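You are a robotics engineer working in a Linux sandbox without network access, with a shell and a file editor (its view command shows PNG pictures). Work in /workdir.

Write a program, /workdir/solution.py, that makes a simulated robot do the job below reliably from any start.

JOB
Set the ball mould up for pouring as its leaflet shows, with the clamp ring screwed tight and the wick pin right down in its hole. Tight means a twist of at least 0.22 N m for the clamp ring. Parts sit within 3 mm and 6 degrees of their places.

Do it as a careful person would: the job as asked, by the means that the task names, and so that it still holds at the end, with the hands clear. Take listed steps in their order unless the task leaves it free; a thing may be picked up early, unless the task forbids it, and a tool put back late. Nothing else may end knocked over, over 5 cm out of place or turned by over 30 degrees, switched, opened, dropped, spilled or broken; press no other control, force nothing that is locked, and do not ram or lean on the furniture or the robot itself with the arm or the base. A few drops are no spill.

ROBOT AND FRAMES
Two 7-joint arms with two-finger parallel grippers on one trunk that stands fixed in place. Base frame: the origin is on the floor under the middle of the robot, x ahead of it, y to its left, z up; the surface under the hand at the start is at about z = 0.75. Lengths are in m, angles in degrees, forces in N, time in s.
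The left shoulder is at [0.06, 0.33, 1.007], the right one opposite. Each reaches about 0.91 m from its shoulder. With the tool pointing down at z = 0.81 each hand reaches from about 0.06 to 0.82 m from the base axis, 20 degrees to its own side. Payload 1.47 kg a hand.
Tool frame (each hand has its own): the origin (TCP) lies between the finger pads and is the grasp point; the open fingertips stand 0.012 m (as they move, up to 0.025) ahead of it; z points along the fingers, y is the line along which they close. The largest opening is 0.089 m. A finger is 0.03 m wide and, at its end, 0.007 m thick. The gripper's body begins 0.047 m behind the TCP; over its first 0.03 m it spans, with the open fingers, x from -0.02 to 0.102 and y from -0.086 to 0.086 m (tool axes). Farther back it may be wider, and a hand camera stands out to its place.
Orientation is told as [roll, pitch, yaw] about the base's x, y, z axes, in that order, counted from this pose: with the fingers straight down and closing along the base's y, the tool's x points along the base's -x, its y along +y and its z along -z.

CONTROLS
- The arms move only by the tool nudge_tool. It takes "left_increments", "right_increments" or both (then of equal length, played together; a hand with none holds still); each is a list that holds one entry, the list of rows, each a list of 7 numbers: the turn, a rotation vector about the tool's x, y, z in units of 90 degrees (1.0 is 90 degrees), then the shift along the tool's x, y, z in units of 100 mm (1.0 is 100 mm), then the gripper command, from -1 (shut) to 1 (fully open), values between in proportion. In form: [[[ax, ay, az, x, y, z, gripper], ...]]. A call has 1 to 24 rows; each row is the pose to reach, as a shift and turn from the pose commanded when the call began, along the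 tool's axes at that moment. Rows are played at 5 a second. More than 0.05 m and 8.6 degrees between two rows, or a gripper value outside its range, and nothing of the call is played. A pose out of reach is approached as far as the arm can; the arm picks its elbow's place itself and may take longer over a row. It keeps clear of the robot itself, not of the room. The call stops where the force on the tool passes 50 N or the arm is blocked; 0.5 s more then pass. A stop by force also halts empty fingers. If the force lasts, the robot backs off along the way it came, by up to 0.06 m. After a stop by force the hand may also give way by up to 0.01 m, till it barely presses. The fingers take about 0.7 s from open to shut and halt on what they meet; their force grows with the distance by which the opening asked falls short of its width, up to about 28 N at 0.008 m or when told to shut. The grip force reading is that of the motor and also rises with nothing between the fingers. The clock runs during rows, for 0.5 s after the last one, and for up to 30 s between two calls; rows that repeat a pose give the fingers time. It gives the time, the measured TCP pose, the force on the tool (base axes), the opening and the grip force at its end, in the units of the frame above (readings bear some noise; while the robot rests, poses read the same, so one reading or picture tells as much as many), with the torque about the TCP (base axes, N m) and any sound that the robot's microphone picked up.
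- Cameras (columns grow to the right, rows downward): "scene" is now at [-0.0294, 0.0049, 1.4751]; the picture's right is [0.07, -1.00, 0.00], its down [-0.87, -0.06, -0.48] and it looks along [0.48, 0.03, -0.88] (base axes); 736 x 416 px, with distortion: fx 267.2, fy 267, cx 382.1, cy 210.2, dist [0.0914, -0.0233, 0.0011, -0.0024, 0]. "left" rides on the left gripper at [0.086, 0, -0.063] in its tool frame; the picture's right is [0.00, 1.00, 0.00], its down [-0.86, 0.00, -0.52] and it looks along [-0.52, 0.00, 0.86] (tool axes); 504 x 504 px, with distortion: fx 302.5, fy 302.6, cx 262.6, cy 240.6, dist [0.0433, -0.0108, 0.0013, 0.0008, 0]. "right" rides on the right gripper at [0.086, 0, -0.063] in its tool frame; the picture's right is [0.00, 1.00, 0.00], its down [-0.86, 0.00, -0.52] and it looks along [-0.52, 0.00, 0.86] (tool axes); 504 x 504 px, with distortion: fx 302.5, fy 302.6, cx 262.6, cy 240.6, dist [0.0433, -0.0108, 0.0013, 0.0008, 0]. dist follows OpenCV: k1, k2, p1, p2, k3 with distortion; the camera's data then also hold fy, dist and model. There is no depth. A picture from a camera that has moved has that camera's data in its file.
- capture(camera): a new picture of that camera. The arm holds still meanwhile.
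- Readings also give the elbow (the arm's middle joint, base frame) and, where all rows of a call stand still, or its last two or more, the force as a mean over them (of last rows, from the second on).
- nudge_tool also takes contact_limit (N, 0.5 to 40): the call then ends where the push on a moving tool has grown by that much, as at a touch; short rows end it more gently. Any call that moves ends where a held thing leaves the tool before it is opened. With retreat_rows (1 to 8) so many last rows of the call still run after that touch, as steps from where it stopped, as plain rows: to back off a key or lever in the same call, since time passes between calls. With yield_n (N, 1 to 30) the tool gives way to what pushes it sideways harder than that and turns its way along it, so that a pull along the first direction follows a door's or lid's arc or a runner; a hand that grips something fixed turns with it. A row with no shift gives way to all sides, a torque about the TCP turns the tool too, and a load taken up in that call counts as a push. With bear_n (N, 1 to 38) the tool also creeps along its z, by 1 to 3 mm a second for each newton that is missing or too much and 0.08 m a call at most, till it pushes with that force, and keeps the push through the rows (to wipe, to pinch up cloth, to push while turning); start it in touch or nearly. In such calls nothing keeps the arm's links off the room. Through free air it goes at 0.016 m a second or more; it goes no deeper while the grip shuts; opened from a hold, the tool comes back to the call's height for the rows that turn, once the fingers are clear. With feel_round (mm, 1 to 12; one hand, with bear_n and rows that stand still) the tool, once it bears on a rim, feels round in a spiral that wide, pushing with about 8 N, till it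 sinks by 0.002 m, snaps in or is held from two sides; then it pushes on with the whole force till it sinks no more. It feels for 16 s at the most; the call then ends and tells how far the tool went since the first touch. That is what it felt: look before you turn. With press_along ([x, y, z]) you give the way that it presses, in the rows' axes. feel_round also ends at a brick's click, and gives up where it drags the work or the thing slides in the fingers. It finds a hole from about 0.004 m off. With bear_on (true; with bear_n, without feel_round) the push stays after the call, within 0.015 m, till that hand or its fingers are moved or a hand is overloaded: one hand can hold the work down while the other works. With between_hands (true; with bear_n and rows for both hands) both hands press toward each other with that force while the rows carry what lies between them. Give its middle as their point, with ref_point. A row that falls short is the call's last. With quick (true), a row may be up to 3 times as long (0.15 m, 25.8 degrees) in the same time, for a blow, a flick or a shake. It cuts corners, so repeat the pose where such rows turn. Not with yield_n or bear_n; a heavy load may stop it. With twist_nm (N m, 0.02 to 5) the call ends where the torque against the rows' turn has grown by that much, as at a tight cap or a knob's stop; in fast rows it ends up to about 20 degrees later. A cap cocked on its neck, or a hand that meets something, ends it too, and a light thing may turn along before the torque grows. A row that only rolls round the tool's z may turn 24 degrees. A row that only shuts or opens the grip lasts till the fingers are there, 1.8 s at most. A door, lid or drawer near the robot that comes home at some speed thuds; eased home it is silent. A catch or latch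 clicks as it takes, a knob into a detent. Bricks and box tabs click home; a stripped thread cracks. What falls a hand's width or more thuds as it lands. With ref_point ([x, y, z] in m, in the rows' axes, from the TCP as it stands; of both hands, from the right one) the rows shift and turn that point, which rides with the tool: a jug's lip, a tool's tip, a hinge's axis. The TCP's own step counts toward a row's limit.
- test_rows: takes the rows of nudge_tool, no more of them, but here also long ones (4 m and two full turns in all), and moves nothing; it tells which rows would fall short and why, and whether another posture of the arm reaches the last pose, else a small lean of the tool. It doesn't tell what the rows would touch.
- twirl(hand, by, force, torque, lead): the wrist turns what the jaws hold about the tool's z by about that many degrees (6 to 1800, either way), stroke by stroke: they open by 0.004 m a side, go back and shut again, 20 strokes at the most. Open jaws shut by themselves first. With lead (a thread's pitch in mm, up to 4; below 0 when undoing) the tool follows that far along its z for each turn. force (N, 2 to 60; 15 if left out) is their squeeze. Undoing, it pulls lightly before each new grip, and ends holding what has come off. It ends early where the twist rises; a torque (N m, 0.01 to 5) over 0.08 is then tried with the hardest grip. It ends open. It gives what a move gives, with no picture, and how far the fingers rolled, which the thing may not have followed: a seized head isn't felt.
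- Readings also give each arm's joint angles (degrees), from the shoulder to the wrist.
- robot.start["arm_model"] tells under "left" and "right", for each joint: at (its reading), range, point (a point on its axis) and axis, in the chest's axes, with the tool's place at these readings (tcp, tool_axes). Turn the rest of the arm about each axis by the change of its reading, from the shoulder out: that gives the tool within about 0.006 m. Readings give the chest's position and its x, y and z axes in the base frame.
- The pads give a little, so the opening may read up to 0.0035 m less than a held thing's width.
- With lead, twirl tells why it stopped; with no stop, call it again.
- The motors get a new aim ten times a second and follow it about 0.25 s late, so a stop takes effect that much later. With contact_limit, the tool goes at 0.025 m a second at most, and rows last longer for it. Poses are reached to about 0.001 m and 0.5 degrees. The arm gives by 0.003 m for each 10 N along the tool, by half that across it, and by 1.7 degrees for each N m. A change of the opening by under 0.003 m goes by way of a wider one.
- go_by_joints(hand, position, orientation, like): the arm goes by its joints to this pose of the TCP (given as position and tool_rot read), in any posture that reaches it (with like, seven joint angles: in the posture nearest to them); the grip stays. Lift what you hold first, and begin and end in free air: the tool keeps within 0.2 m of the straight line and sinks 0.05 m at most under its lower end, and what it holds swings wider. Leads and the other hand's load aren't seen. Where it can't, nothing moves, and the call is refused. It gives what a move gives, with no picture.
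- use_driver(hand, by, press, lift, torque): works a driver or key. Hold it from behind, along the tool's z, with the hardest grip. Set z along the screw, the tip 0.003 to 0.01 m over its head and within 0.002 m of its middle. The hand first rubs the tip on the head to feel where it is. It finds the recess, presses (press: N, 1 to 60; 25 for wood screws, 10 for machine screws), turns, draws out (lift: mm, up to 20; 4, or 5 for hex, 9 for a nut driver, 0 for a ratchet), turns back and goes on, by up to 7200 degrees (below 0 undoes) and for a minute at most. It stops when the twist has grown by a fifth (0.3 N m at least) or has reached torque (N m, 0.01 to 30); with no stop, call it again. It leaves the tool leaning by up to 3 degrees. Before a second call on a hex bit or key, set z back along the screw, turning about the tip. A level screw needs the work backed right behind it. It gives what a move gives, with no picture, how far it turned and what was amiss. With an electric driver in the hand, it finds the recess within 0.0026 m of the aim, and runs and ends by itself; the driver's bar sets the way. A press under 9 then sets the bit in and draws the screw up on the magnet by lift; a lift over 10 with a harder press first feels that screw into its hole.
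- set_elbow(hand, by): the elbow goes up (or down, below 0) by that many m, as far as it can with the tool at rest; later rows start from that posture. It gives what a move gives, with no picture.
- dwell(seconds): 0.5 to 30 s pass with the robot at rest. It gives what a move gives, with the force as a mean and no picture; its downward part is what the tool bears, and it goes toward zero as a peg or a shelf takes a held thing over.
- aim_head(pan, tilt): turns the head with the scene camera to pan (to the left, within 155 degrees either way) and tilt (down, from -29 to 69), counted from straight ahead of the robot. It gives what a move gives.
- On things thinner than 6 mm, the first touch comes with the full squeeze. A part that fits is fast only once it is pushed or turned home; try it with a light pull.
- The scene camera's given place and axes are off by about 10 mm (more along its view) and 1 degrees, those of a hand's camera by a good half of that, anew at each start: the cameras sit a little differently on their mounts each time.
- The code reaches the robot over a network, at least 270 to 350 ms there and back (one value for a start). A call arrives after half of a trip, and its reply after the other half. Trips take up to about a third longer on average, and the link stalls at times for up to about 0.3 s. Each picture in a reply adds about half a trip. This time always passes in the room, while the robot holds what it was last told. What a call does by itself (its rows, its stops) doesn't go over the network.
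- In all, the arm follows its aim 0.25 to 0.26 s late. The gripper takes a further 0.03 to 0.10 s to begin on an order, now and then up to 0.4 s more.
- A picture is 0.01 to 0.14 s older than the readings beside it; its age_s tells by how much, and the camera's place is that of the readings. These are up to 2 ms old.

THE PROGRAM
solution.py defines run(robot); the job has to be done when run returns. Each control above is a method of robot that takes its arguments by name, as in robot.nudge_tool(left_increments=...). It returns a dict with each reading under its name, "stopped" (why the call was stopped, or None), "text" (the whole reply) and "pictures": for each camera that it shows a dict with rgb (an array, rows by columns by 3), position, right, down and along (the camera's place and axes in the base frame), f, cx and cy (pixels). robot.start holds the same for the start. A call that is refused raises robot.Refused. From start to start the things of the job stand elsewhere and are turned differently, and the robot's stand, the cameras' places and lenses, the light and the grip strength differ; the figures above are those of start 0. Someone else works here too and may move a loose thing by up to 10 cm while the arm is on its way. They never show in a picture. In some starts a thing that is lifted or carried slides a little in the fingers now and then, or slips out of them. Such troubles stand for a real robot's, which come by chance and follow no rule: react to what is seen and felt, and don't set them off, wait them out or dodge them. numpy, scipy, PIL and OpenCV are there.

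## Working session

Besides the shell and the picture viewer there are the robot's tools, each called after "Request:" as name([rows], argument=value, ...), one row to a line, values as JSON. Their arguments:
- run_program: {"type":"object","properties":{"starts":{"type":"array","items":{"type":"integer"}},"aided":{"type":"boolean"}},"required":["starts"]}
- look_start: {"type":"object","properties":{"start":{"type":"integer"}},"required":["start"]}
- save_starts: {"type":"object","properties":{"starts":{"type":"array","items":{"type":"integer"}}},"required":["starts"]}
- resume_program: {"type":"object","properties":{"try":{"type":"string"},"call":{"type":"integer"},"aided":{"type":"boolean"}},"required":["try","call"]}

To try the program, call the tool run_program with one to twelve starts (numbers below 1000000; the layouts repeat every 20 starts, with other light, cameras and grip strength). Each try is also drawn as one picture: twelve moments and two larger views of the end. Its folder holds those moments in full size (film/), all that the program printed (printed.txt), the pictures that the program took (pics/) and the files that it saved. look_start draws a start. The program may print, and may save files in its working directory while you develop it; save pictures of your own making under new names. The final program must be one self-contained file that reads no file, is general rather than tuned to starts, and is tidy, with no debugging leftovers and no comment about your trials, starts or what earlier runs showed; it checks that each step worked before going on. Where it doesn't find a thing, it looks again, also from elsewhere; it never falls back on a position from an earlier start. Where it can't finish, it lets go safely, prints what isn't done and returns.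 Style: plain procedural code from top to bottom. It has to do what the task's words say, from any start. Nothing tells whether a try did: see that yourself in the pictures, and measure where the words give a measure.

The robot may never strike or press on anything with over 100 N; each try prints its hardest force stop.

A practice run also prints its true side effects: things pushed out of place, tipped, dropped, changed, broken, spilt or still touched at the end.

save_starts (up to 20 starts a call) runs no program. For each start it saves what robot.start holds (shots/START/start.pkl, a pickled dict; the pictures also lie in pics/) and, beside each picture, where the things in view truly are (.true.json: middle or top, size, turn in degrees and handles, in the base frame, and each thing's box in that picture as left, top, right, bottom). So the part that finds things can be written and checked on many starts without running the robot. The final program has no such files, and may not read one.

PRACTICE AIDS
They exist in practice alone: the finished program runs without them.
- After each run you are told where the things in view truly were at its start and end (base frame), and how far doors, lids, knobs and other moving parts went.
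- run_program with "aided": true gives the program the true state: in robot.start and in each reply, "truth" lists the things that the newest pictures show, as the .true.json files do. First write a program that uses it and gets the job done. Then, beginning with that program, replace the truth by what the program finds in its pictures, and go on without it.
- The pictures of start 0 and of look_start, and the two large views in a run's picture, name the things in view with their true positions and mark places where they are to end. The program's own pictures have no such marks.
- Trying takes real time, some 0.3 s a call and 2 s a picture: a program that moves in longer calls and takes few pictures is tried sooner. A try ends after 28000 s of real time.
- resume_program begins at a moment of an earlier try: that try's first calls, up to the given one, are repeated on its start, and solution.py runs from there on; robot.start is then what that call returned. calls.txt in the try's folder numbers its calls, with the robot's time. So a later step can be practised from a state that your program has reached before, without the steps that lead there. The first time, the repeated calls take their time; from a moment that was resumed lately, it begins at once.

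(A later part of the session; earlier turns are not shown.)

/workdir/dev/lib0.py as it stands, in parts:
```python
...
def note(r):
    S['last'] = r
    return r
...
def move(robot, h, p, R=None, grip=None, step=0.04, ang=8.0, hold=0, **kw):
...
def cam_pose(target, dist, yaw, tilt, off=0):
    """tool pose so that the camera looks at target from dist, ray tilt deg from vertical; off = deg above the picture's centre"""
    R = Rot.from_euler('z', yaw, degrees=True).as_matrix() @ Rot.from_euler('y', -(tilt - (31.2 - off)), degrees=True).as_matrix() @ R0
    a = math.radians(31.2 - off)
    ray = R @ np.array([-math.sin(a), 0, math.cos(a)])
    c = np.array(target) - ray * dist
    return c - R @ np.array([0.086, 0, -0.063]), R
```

```bash
cd /workdir; ls -R runs/002_start0; cat runs/002_start0/calls.txt | head -30; head -c 1500 runs/002_start0/printed.txt
```

```text
runs/002_start0:
calls.txt
film
film.png
pics
printed.txt
solution.py

runs/002_start0/film:
00_0s.png
01_0s.png
02_7s.png
03_7s.png
04_7s.png
05_13s.png
06_13s.png
07_18s.png
08_18s.png
09_18s.png
10_20s.png
11_20s.png

runs/002_start0/pics:
000_left.json
000_left.png
000_right.json
000_right.png
000_scene.json
000_scene.png
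003_left.json
003_left.png
006_left.json
006_left.png
008_left.json
008_left.png
010_left.json
010_left.png
013_left.json
013_left.png
015_left.json
015_left.png
018_left.json
018_left.png
1 2.7 s nudge_tool
2 4.6 s nudge_tool
3 4.9 s capture
4 6.9 s nudge_tool
5 7.4 s capture
6 9.9 s nudge_tool
7 10.3 s capture
8 12.1 s nudge_tool
9 12.4 s capture
10 15.1 s nudge_tool
11 15.4 s capture
12 17.6 s nudge_tool
13 18.0 s capture
14 19.7 s nudge_tool
15 20.1 s capture
[{'name': 'lower mould half', 'centre': [0.351, 0.107, 0.77], 'size': [0.052, 0.052, 0.041], 'yaw': 159.0, 'tilt': 0, 'foot_top_z': [0.75, 0.791]}, {'name': 'upper mould half', 'centre': [0.269, -0.016, 0.774], 'size': [0.052, 0.052, 0.048], 'yaw': -138.0, 'tilt': 0, 'foot_top_z': [0.75, 0.798]}, {'name': 'mould seal', 'centre': [0.456, 0.119, 0.77], 'size': [0.052, 0.052, 0.005], 'yaw': 80.0, 'tilt': 0, 'foot_top_z': [0.768, 0.773]}, {'name': 'wick pin', 'centre': [0.377, -0.073, 0.807], 'size': [0.012, 0.012, 0.098], 'yaw': 112.0, 'tilt': 1, 'foot_top_z': [0.758, 0.856]}, {'name': 'clamp ring', 'centre': [0.359, -0.183, 0.767], 'size': [0.06, 0.06, 0.035], 'yaw': -33.0, 'tilt': 0, 'foot_top_z': [0.75, 0.785]}, {'name': 'seal rest', 'centre': [0.456, 0.119, 0.761], 'size': [0.064, 0.064, 0.022], 'yaw': 80.0, 'tilt': 0, 'foot_top_z': [0.75, 0.771]}, {'name': 'ball mould leaflet', 'centre': [0.655, 0.098, 0.883], 'size': [0.42, 0.193, 0.265], 'yaw': -84.0, 'tilt': 0, 'foot_top_z': [0.75, 1.015]}, {'name': 'advent candle', 'centre': [0.44, 0.355, 0.808], 'size': [0.02, 0.02, 0.1], 'yaw': 90.0, 'tilt': 0, 'foot_top_z': [0.758, 0.858]}, {'name': 'wooden star', 'centre': [0.36, 0.355, 0.808], 'size': [0.057, 0.012, 0.088], 'yaw': -90.0, 'tilt': 0, 'foot_top_z': [0.764, 0.852]}, {'name': 'star block', 'centre': [0.4,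 0.355, 0.765], 'size': [0.072, 0.14, 0.03], 'yaw': -90.0, 'tilt': 0, 'foot_top_z': [0.75, 0.78]}, {'name': 'pin block', 'centre': [0.378, -0.074, 0.767], 'size': [0.05
```

```bash
cd /workdir; cat > dev/mont.py <<'EOF'
import sys
from PIL import Image, ImageDraw
def mont(files,out,cols=3,rot=True,scale=1.0):
    ims=[Image.open(f).convert('RGB') for f in files]
    ims=[i.rotate(180) if rot and i.size[0]==504 else i for i in ims]
    if scale!=1: ims=[i.resize((int(i.size[0]*scale),int(i.size[1]*scale)),Image.LANCZOS) for i in ims]
    w=max(i.size[0] for i in ims);h=max(i.size[1] for i in ims)
    W=Image.new('RGB',(w*cols,h*((len(ims)+cols-1)//cols)))
    for k,i in enumerate(ims):
        ImageDraw.Draw(i).text((3,3),files[k].split('/')[-1],fill=(255,255,0))
        W.paste(i,(w*(k%cols),h*(k//cols)))
    W.save(out)
if __name__=='__main__':
    mont(sys.argv[4:],sys.argv[1],int(sys.argv[2]),True,float(sys.argv[3]))
EOF
P=runs/002_start0/pics; python3 dev/mont.py v/a.png 3 1 $P/006_left.png $P/008_left.png $P/010_left.png $P/013_left.png $P/015_left.png $P/018_left.png;  python3 dev/mont.py v/b.png 1 2 $P/003_left.png
```

```text
(no output)
```

View /workdir/v/a.png

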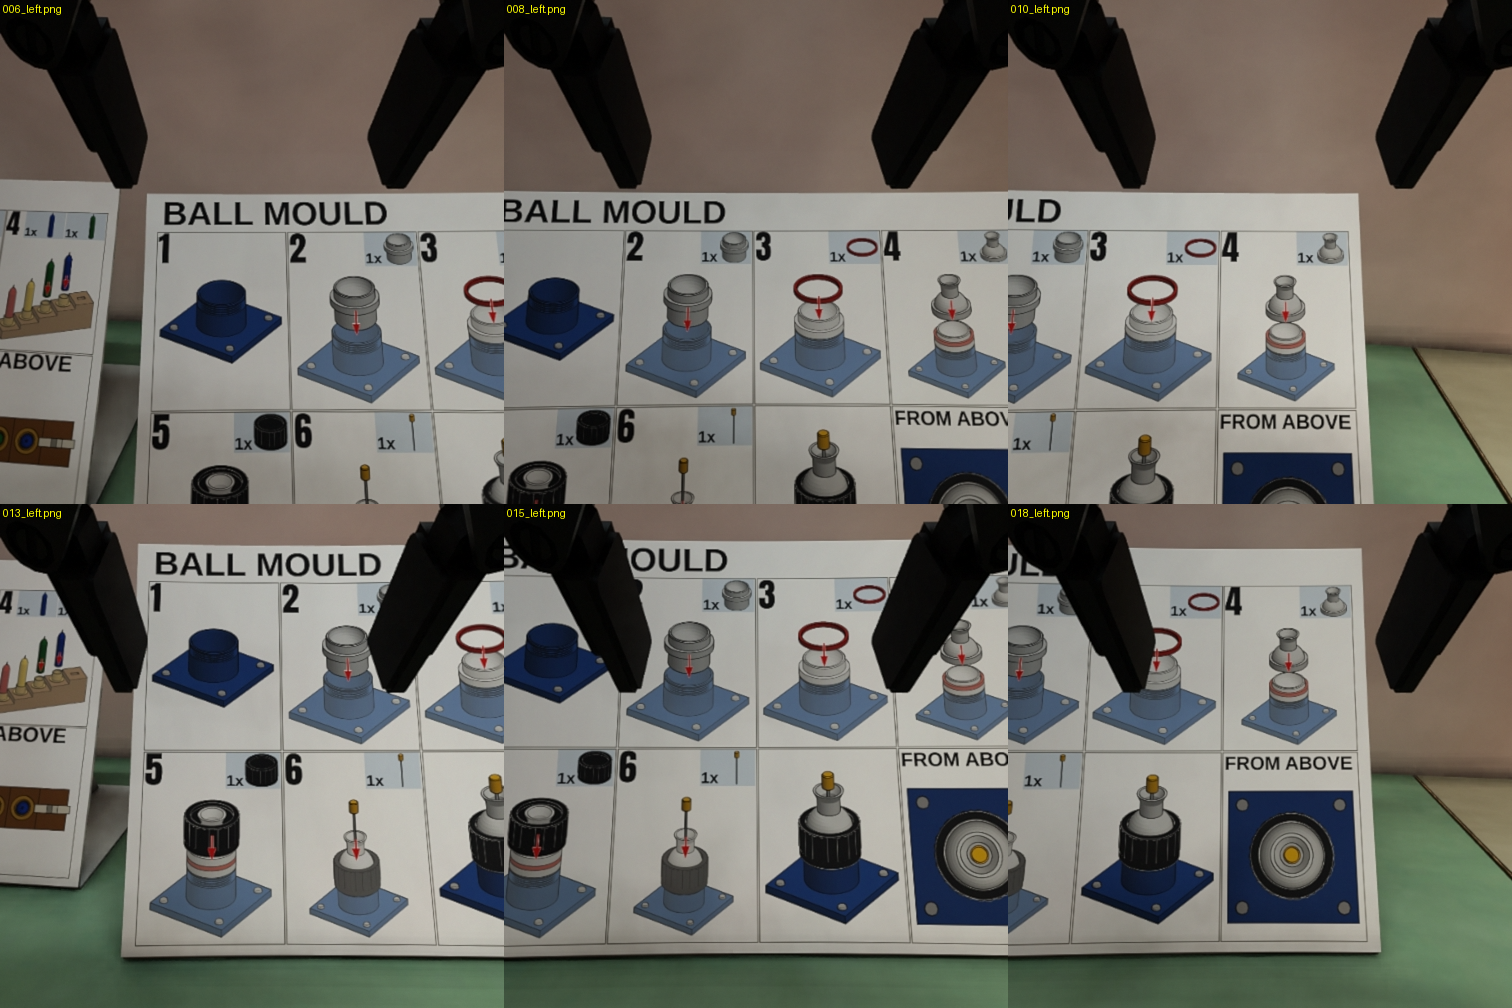

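View /workdir/v/b.png

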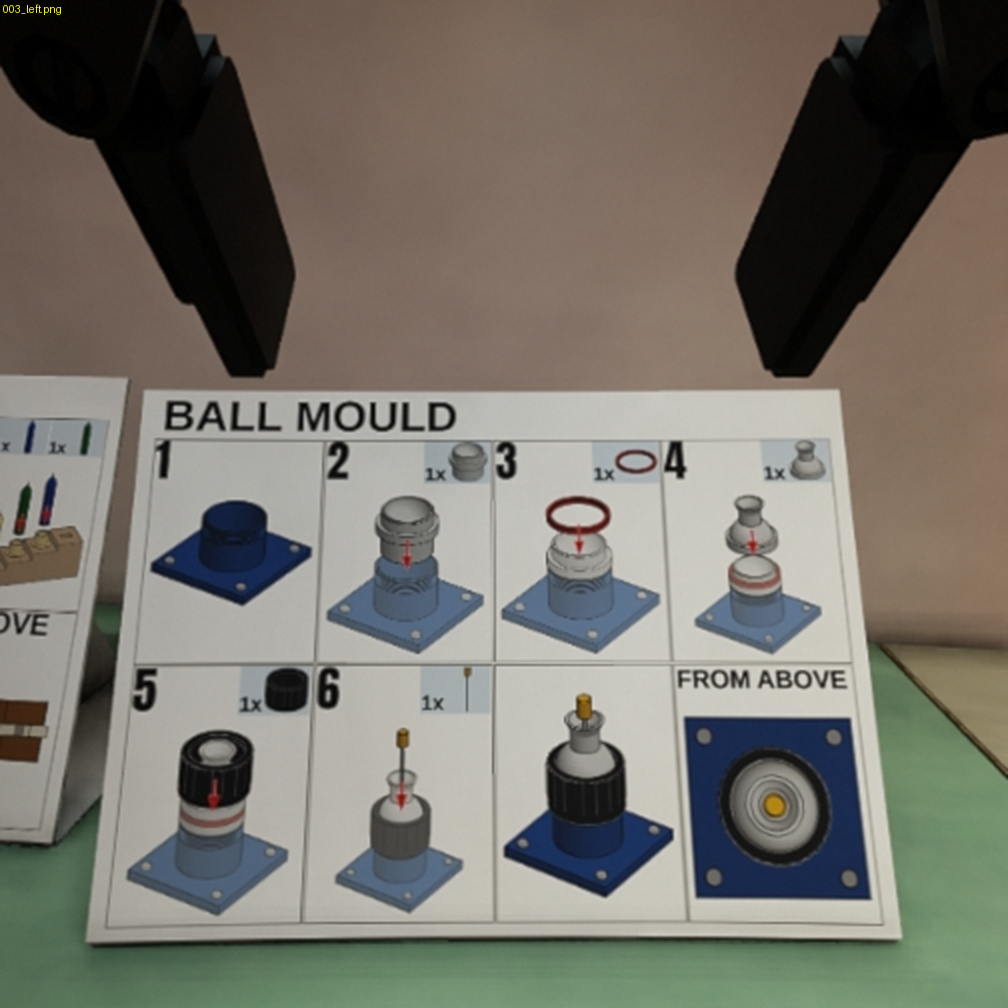

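```bash
cd /workdir; cat > dev/e2.py <<'EOF'
def run(robot):
    note(robot.start)
    T={t['name']:np.array(t['centre']) for t in robot.start['truth']}
    T['stand']=np.array([0.46,0.01,0.775])
    move(robot,'right',[0.3,-0.42,1.1])
    for n in ['lower mould half','mould seal','stand','wick pin','upper mould half','clamp ring']:
        for tilt,dist,off in ((0,0.17,25),(35,0.16,15),(65,0.16,15)):
            p,R=cam_pose(T[n],dist,-40,tilt,off)
            if tilt==0: move(robot,'left',p+[0,0,0.05],R)
            r=move(robot,'left',p,R); print(n,tilt,r['left_position'],p,r['stopped']); robot.capture(camera='left')
        move(robot,'left',p+[0,0,0.08],R)
EOF
cat dev/lib0.py dev/e2.py > solution.py
```

```text
(no output)
```

Request:
run_program(starts=[0], aided=true)

```text
start 0: the program ran to its end; ended at 66 s after 49 calls; force stops 0; side effects: none; picture: runs/003_start0/film.png
truly, at the start (base frame, m): lower mould half middle [0.351, 0.107, 0.77], turned 159.0 degrees; upper mould half middle [0.269, -0.016, 0.774], turned -138.0 degrees; mould seal middle [0.456, 0.119, 0.77], turned 80.0 degrees; wick pin middle [0.377, -0.073, 0.807], turned 112.0 degrees; clamp ring middle [0.359, -0.183, 0.767], turned -33.0 degrees; seal rest middle [0.456, 0.119, 0.761], turned 80.0 degrees; ball mould leaflet middle [0.655, 0.098, 0.883], turned -84.0 degrees; advent candle middle [0.44, 0.355, 0.808], turned 90.0 degrees; wooden star middle [0.36, 0.355, 0.808], turned -90.0 degrees; star block middle [0.4, 0.355, 0.765], turned -90.0 degrees; pin block middle [0.378, -0.074, 0.767], turned -68.0 degrees; candle cup middle [0.31, 0.492, 0.778], turned 90.0 degrees
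truly, at the end (base frame, m): upper mould half middle [0.269, -0.016, 0.774], turned -138.0 degrees; clamp ring middle [0.359, -0.183, 0.767], turned -33.0 degrees; pin block middle [0.378, -0.074, 0.767], turned -68.0 degrees; ball mould leaflet middle [0.655, 0.098, 0.883], turned -84.0 degrees
lower mould half 0 [0.4091, 0.0563, 0.8672] [0.41128235 0.0564171  0.86808054] None
lower mould half 35 [0.359, 0.1016, 0.8696] [0.35861628 0.10060918 0.86914027] None
lower mould half 65 [0.3202, 0.1328, 0.8606] [0.31962296 0.13332846 0.86082917] None
mould seal 0 [0.5148, 0.0664, 0.869] [0.51628235 0.0684171  0.86808054] None
mould seal 35 [0.4654, 0.1135, 0.8691] [0.46361628 0.11260918 0.86914027] None
mould seal 65 [0.4246, 0.1456, 0.8596] [0.42462296 0.14532846 0.86082917] None
stand 0 [0.5201, -0.0395, 0.8723] [ 0.52028235 -0.0405829   0.87308054] None
stand 35 [0.4683, 0.0015, 0.8741] [0.46761628 0.00360918 0.87414027] None
stand 65 [0.4281, 0.0366, 0.8663] [0.42862296 0.03632846 0.86582917] None
wick pin 0 [0.4343, -0.124, 0.9071] [ 0.43728235 -0.1235829   0.90508054] None
wick pin 35 [0.3837, -0.0809, 0.9049] [ 0.38461628 -0.07939082  0.90614027] None
wick pin 65 [0.3469, -0.0449, 0.8981] [ 0.34562296 -0.04667154  0.89782917] None
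upper mould half 0 [0.3274, -0.0662, 0.8713] [ 0.32928235 -0.0665829   0.87208054] None
upper mould half 35 [0.2763, -0.0224, 0.8717] [ 0.27661628 -0.02239082  0.87314027] None
upper mould half 65 [0.2377, 0.0116, 0.8673] [0.23762296 0.01032846 0.86482917] None
clamp ring 0 [0.4207, -0.232, 0.8682] [ 0.41928235 -0.2335829   0.86508054] None
clamp ring 35 [0.3685, -0.1897, 0.8632] [ 0.36661628 -0.18939082  0.86614027] None
clamp ring 65 [0.3268, -0.1586, 0.858] [ 0.32762296 -0.15667154  0.85782917] None
```

```bash
cd /workdir; P=runs/003_start0/pics; F=($(ls $P/*_left.png | tail -n +2)); python3 dev/mont.py v/a.png 3 1 ${F[@]:0:9};  python3 dev/mont.py v/b.png 3 1 ${F[@]:9:9}
```

```text
(no output)
```

View /workdir/v/a.png

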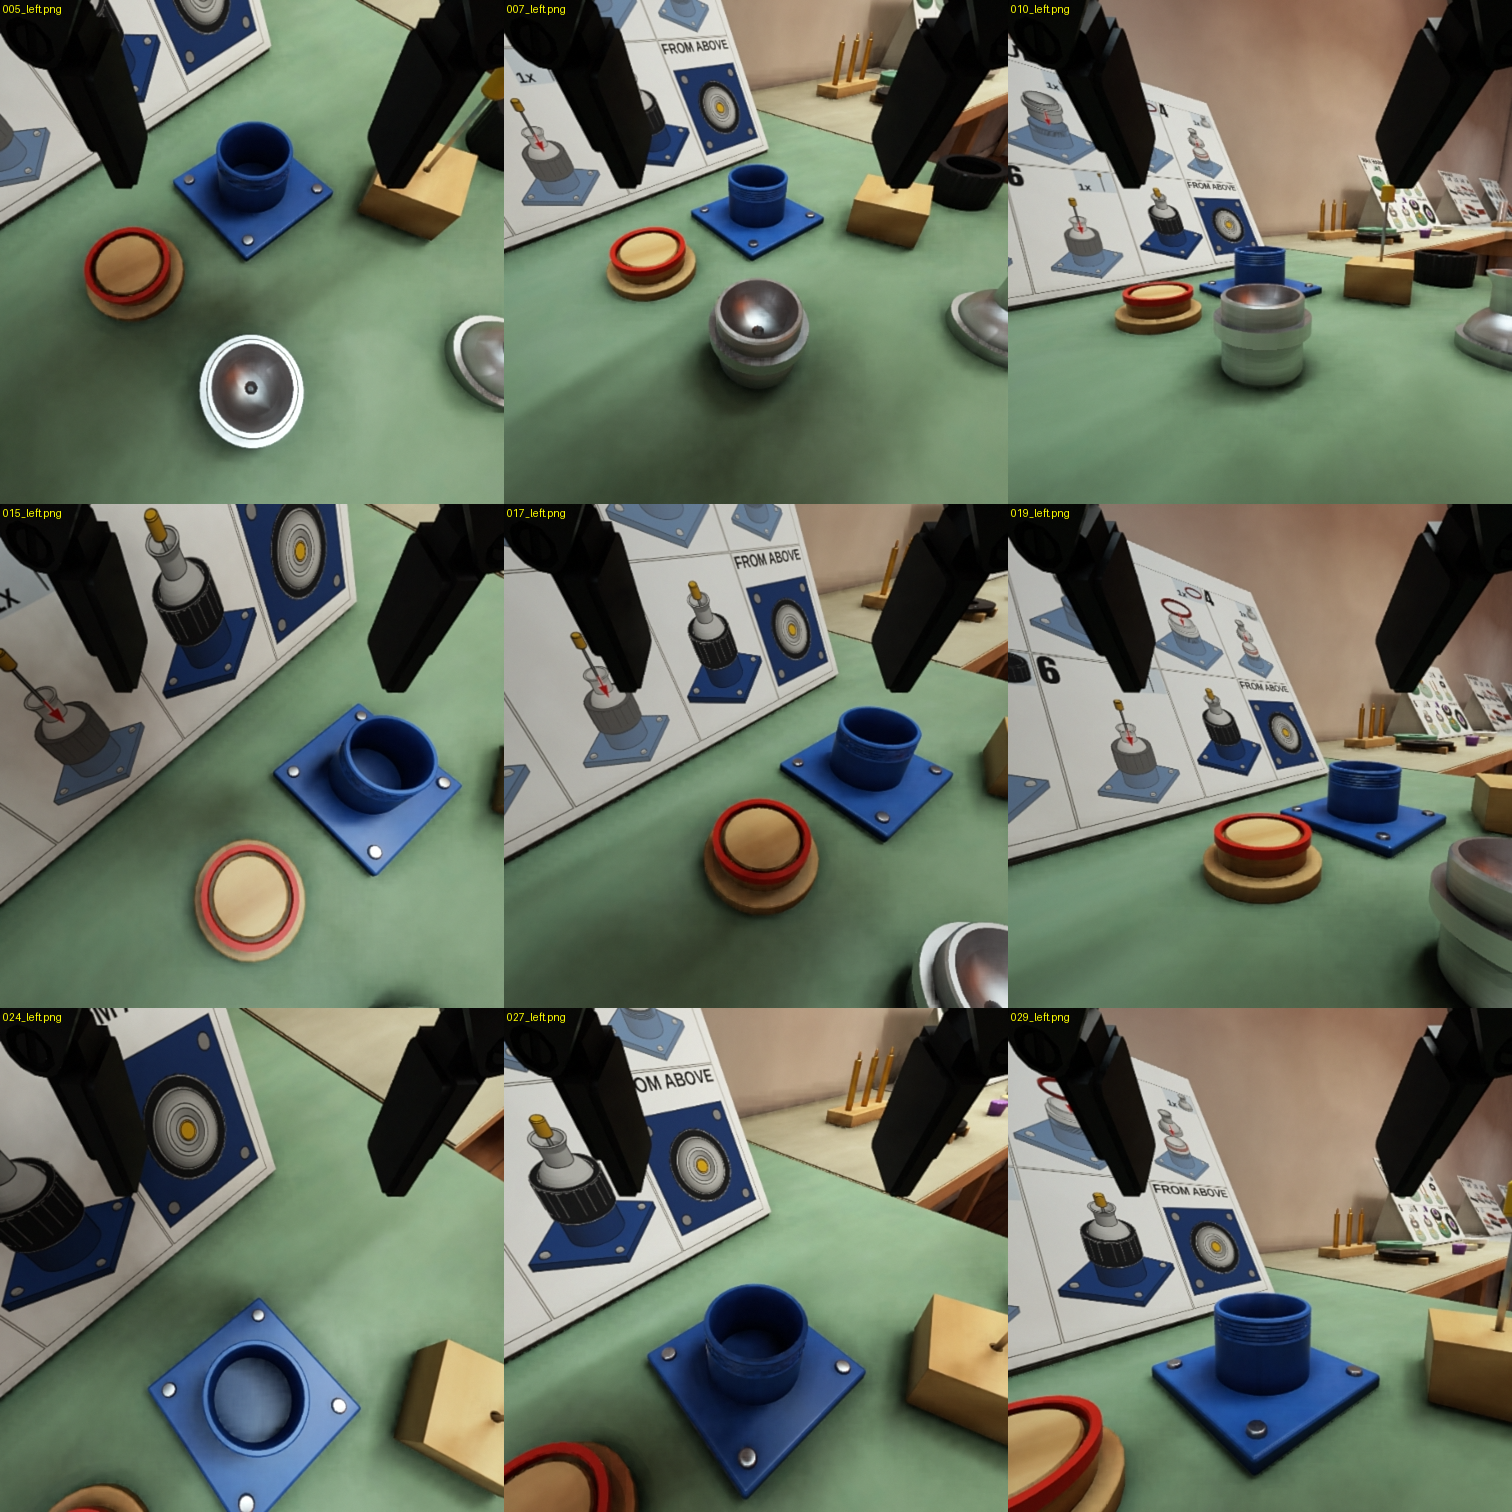

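View /workdir/v/b.png

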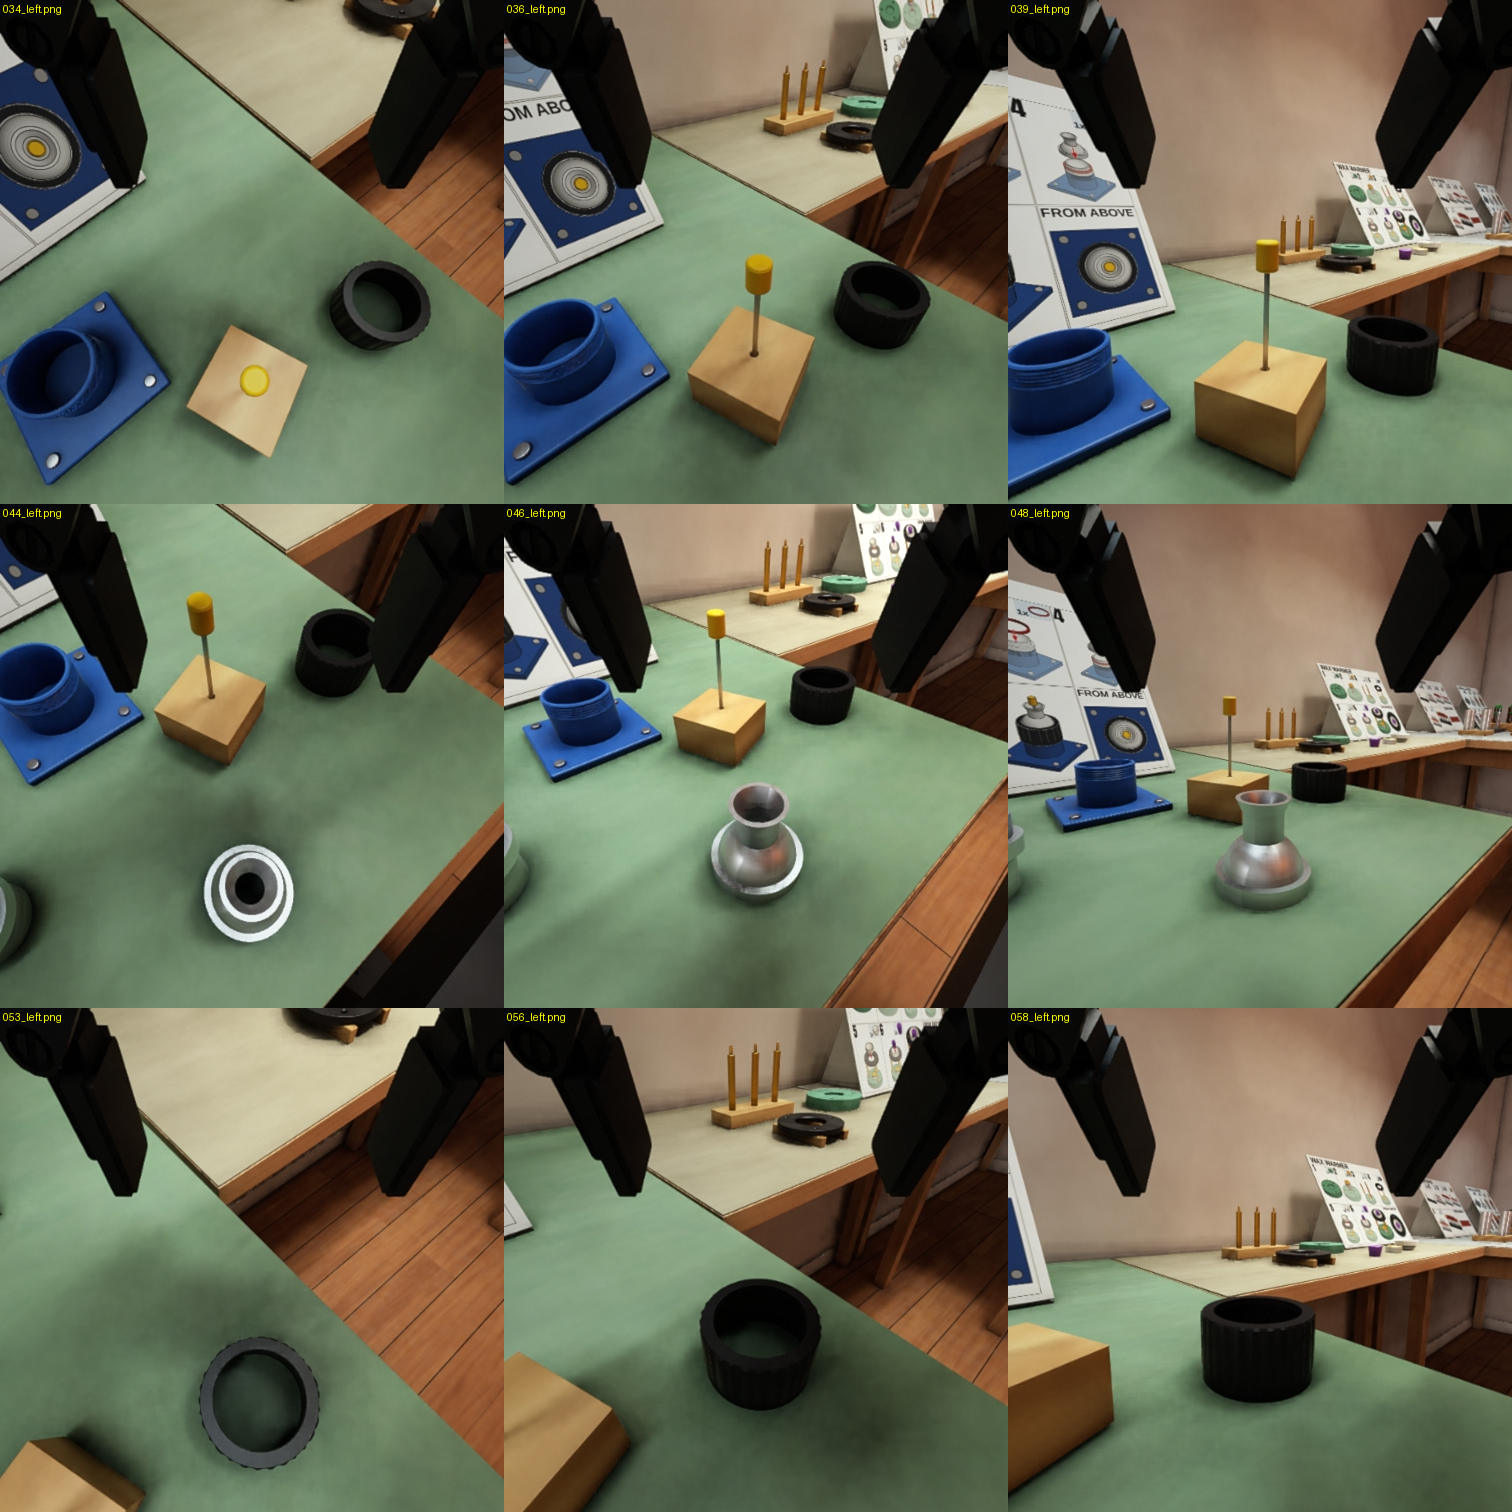

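```bash
cd /workdir; cat > dev/geo.py <<'EOF'
import numpy as np, cv2, json
from PIL import Image
def load(f):
    d=json.load(open(f.replace('.png','.json')))
    for k in ('position','right','down','along','dist'): d[k]=np.array(d[k],float)
    d['rgb']=np.array(Image.open(f).convert('RGB'))
    return d
def proj(c,P):
    Q=(np.asarray(P,float)-c['position'])
    z=Q@c['along']; x=Q@c['right']/z; y=Q@c['down']/z
    k1,k2,p1,p2,k3=c['dist']; r2=x*x+y*y; k=1+r2*(k1+r2*(k2+r2*k3))
    xd=x*k+2*p1*x*y+p2*(r2+2*x*x); yd=y*k+p1*(r2+2*y*y)+2*p2*x*y
    return np.stack([c['f']*xd+c['cx'],c['fy']*yd+c['cy']],-1)
def plane(c,o,u,v,U,V,res):
    a=np.arange(U[0],U[1],res); b=np.arange(V[0],V[1],res)
    P=np.array(o)+a[None,:,None]*np.array(u)+b[:,None,None]*np.array(v)
    q=proj(c,P).astype(np.float32)
    return cv2.remap(c['rgb'],q[...,0],q[...,1],cv2.INTER_CUBIC)
def grid(im,U,V,res,step=0.005):
    im=im.copy(); o=im.copy()
    for a in np.arange(np.ceil(U[0]/step)*step,U[1],step):
        x=int(round((a-U[0])/res)); cv2.line(o,(x,0),(x,im.shape[0]),(255,255,0),1); cv2.putText(im,'%d'%round(a*1000),(x-8,12),0,0.33,(255,255,255))
    for a in np.arange(np.ceil(V[0]/step)*step,V[1],step):
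        x=int(round((a-V[0])/res)); cv2.line(o,(0,x),(im.shape[1],x),(255,255,0),1); cv2.putText(im,'%d'%round(a*1000),(0,x+4),0,0.33,(255,255,255))
    return cv2.addWeighted(im,0.8,o,0.2,0)
def gam(im,g=0.6): return (255*(im/255.)**g).astype(np.uint8)
EOF
cat > dev/m1.py <<'EOF'
from geo import *
P='../runs/003_start0/pics/'
out=[]
for f,xy in (('010',(0.351,0.107)),('019',(0.456,0.119)),('029',(0.458,0.003)),('039',(0.3775,-0.0735)),('048',(0.269,-0.016)),('058',(0.359,-0.183))):
    c=load(P+f+'_left.png'); d=np.array(xy)-c['position'][:2]; d/=np.linalg.norm(d)
    U=(-0.04,0.04);V=(-0.065,0.015)
    if f=='039': V=(-0.112,-0.032)
    im=plane(c,(xy[0],xy[1],0.75),(d[1],-d[0],0),(0,0,-1),U,V,0.00015)
    out.append(grid(gam(im),U,V,0.00015)[:533,:533])
Image.fromarray(np.vstack([np.hstack(out[:3]),np.hstack(out[3:])])).save('../v/a.png')
out=[]
for f,xy,z in (('005',(0.351,0.107),0.791),('015',(0.456,0.119),0.773),('024',(0.458,0.003),0.786),('034',(0.3775,-0.0735),0.856),('044',(0.269,-0.016),0.798),('053',(0.359,-0.183),0.785)):
    c=load(P+f+'_left.png')
    U=(-0.04,0.04);V=(-0.04,0.04)
    im=plane(c,(xy[0],xy[1],z),(1,0,0),(0,-1,0),U,V,0.00015)
    out.append(grid(gam(im),U,V,0.00015)[:533,:533])
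Image.fromarray(np.vstack([np.hstack(out[:3]),np.hstack(out[3:])])).save('../v/b.png')
EOF
cd dev; python3 m1.py
```

```text
(no output)
```

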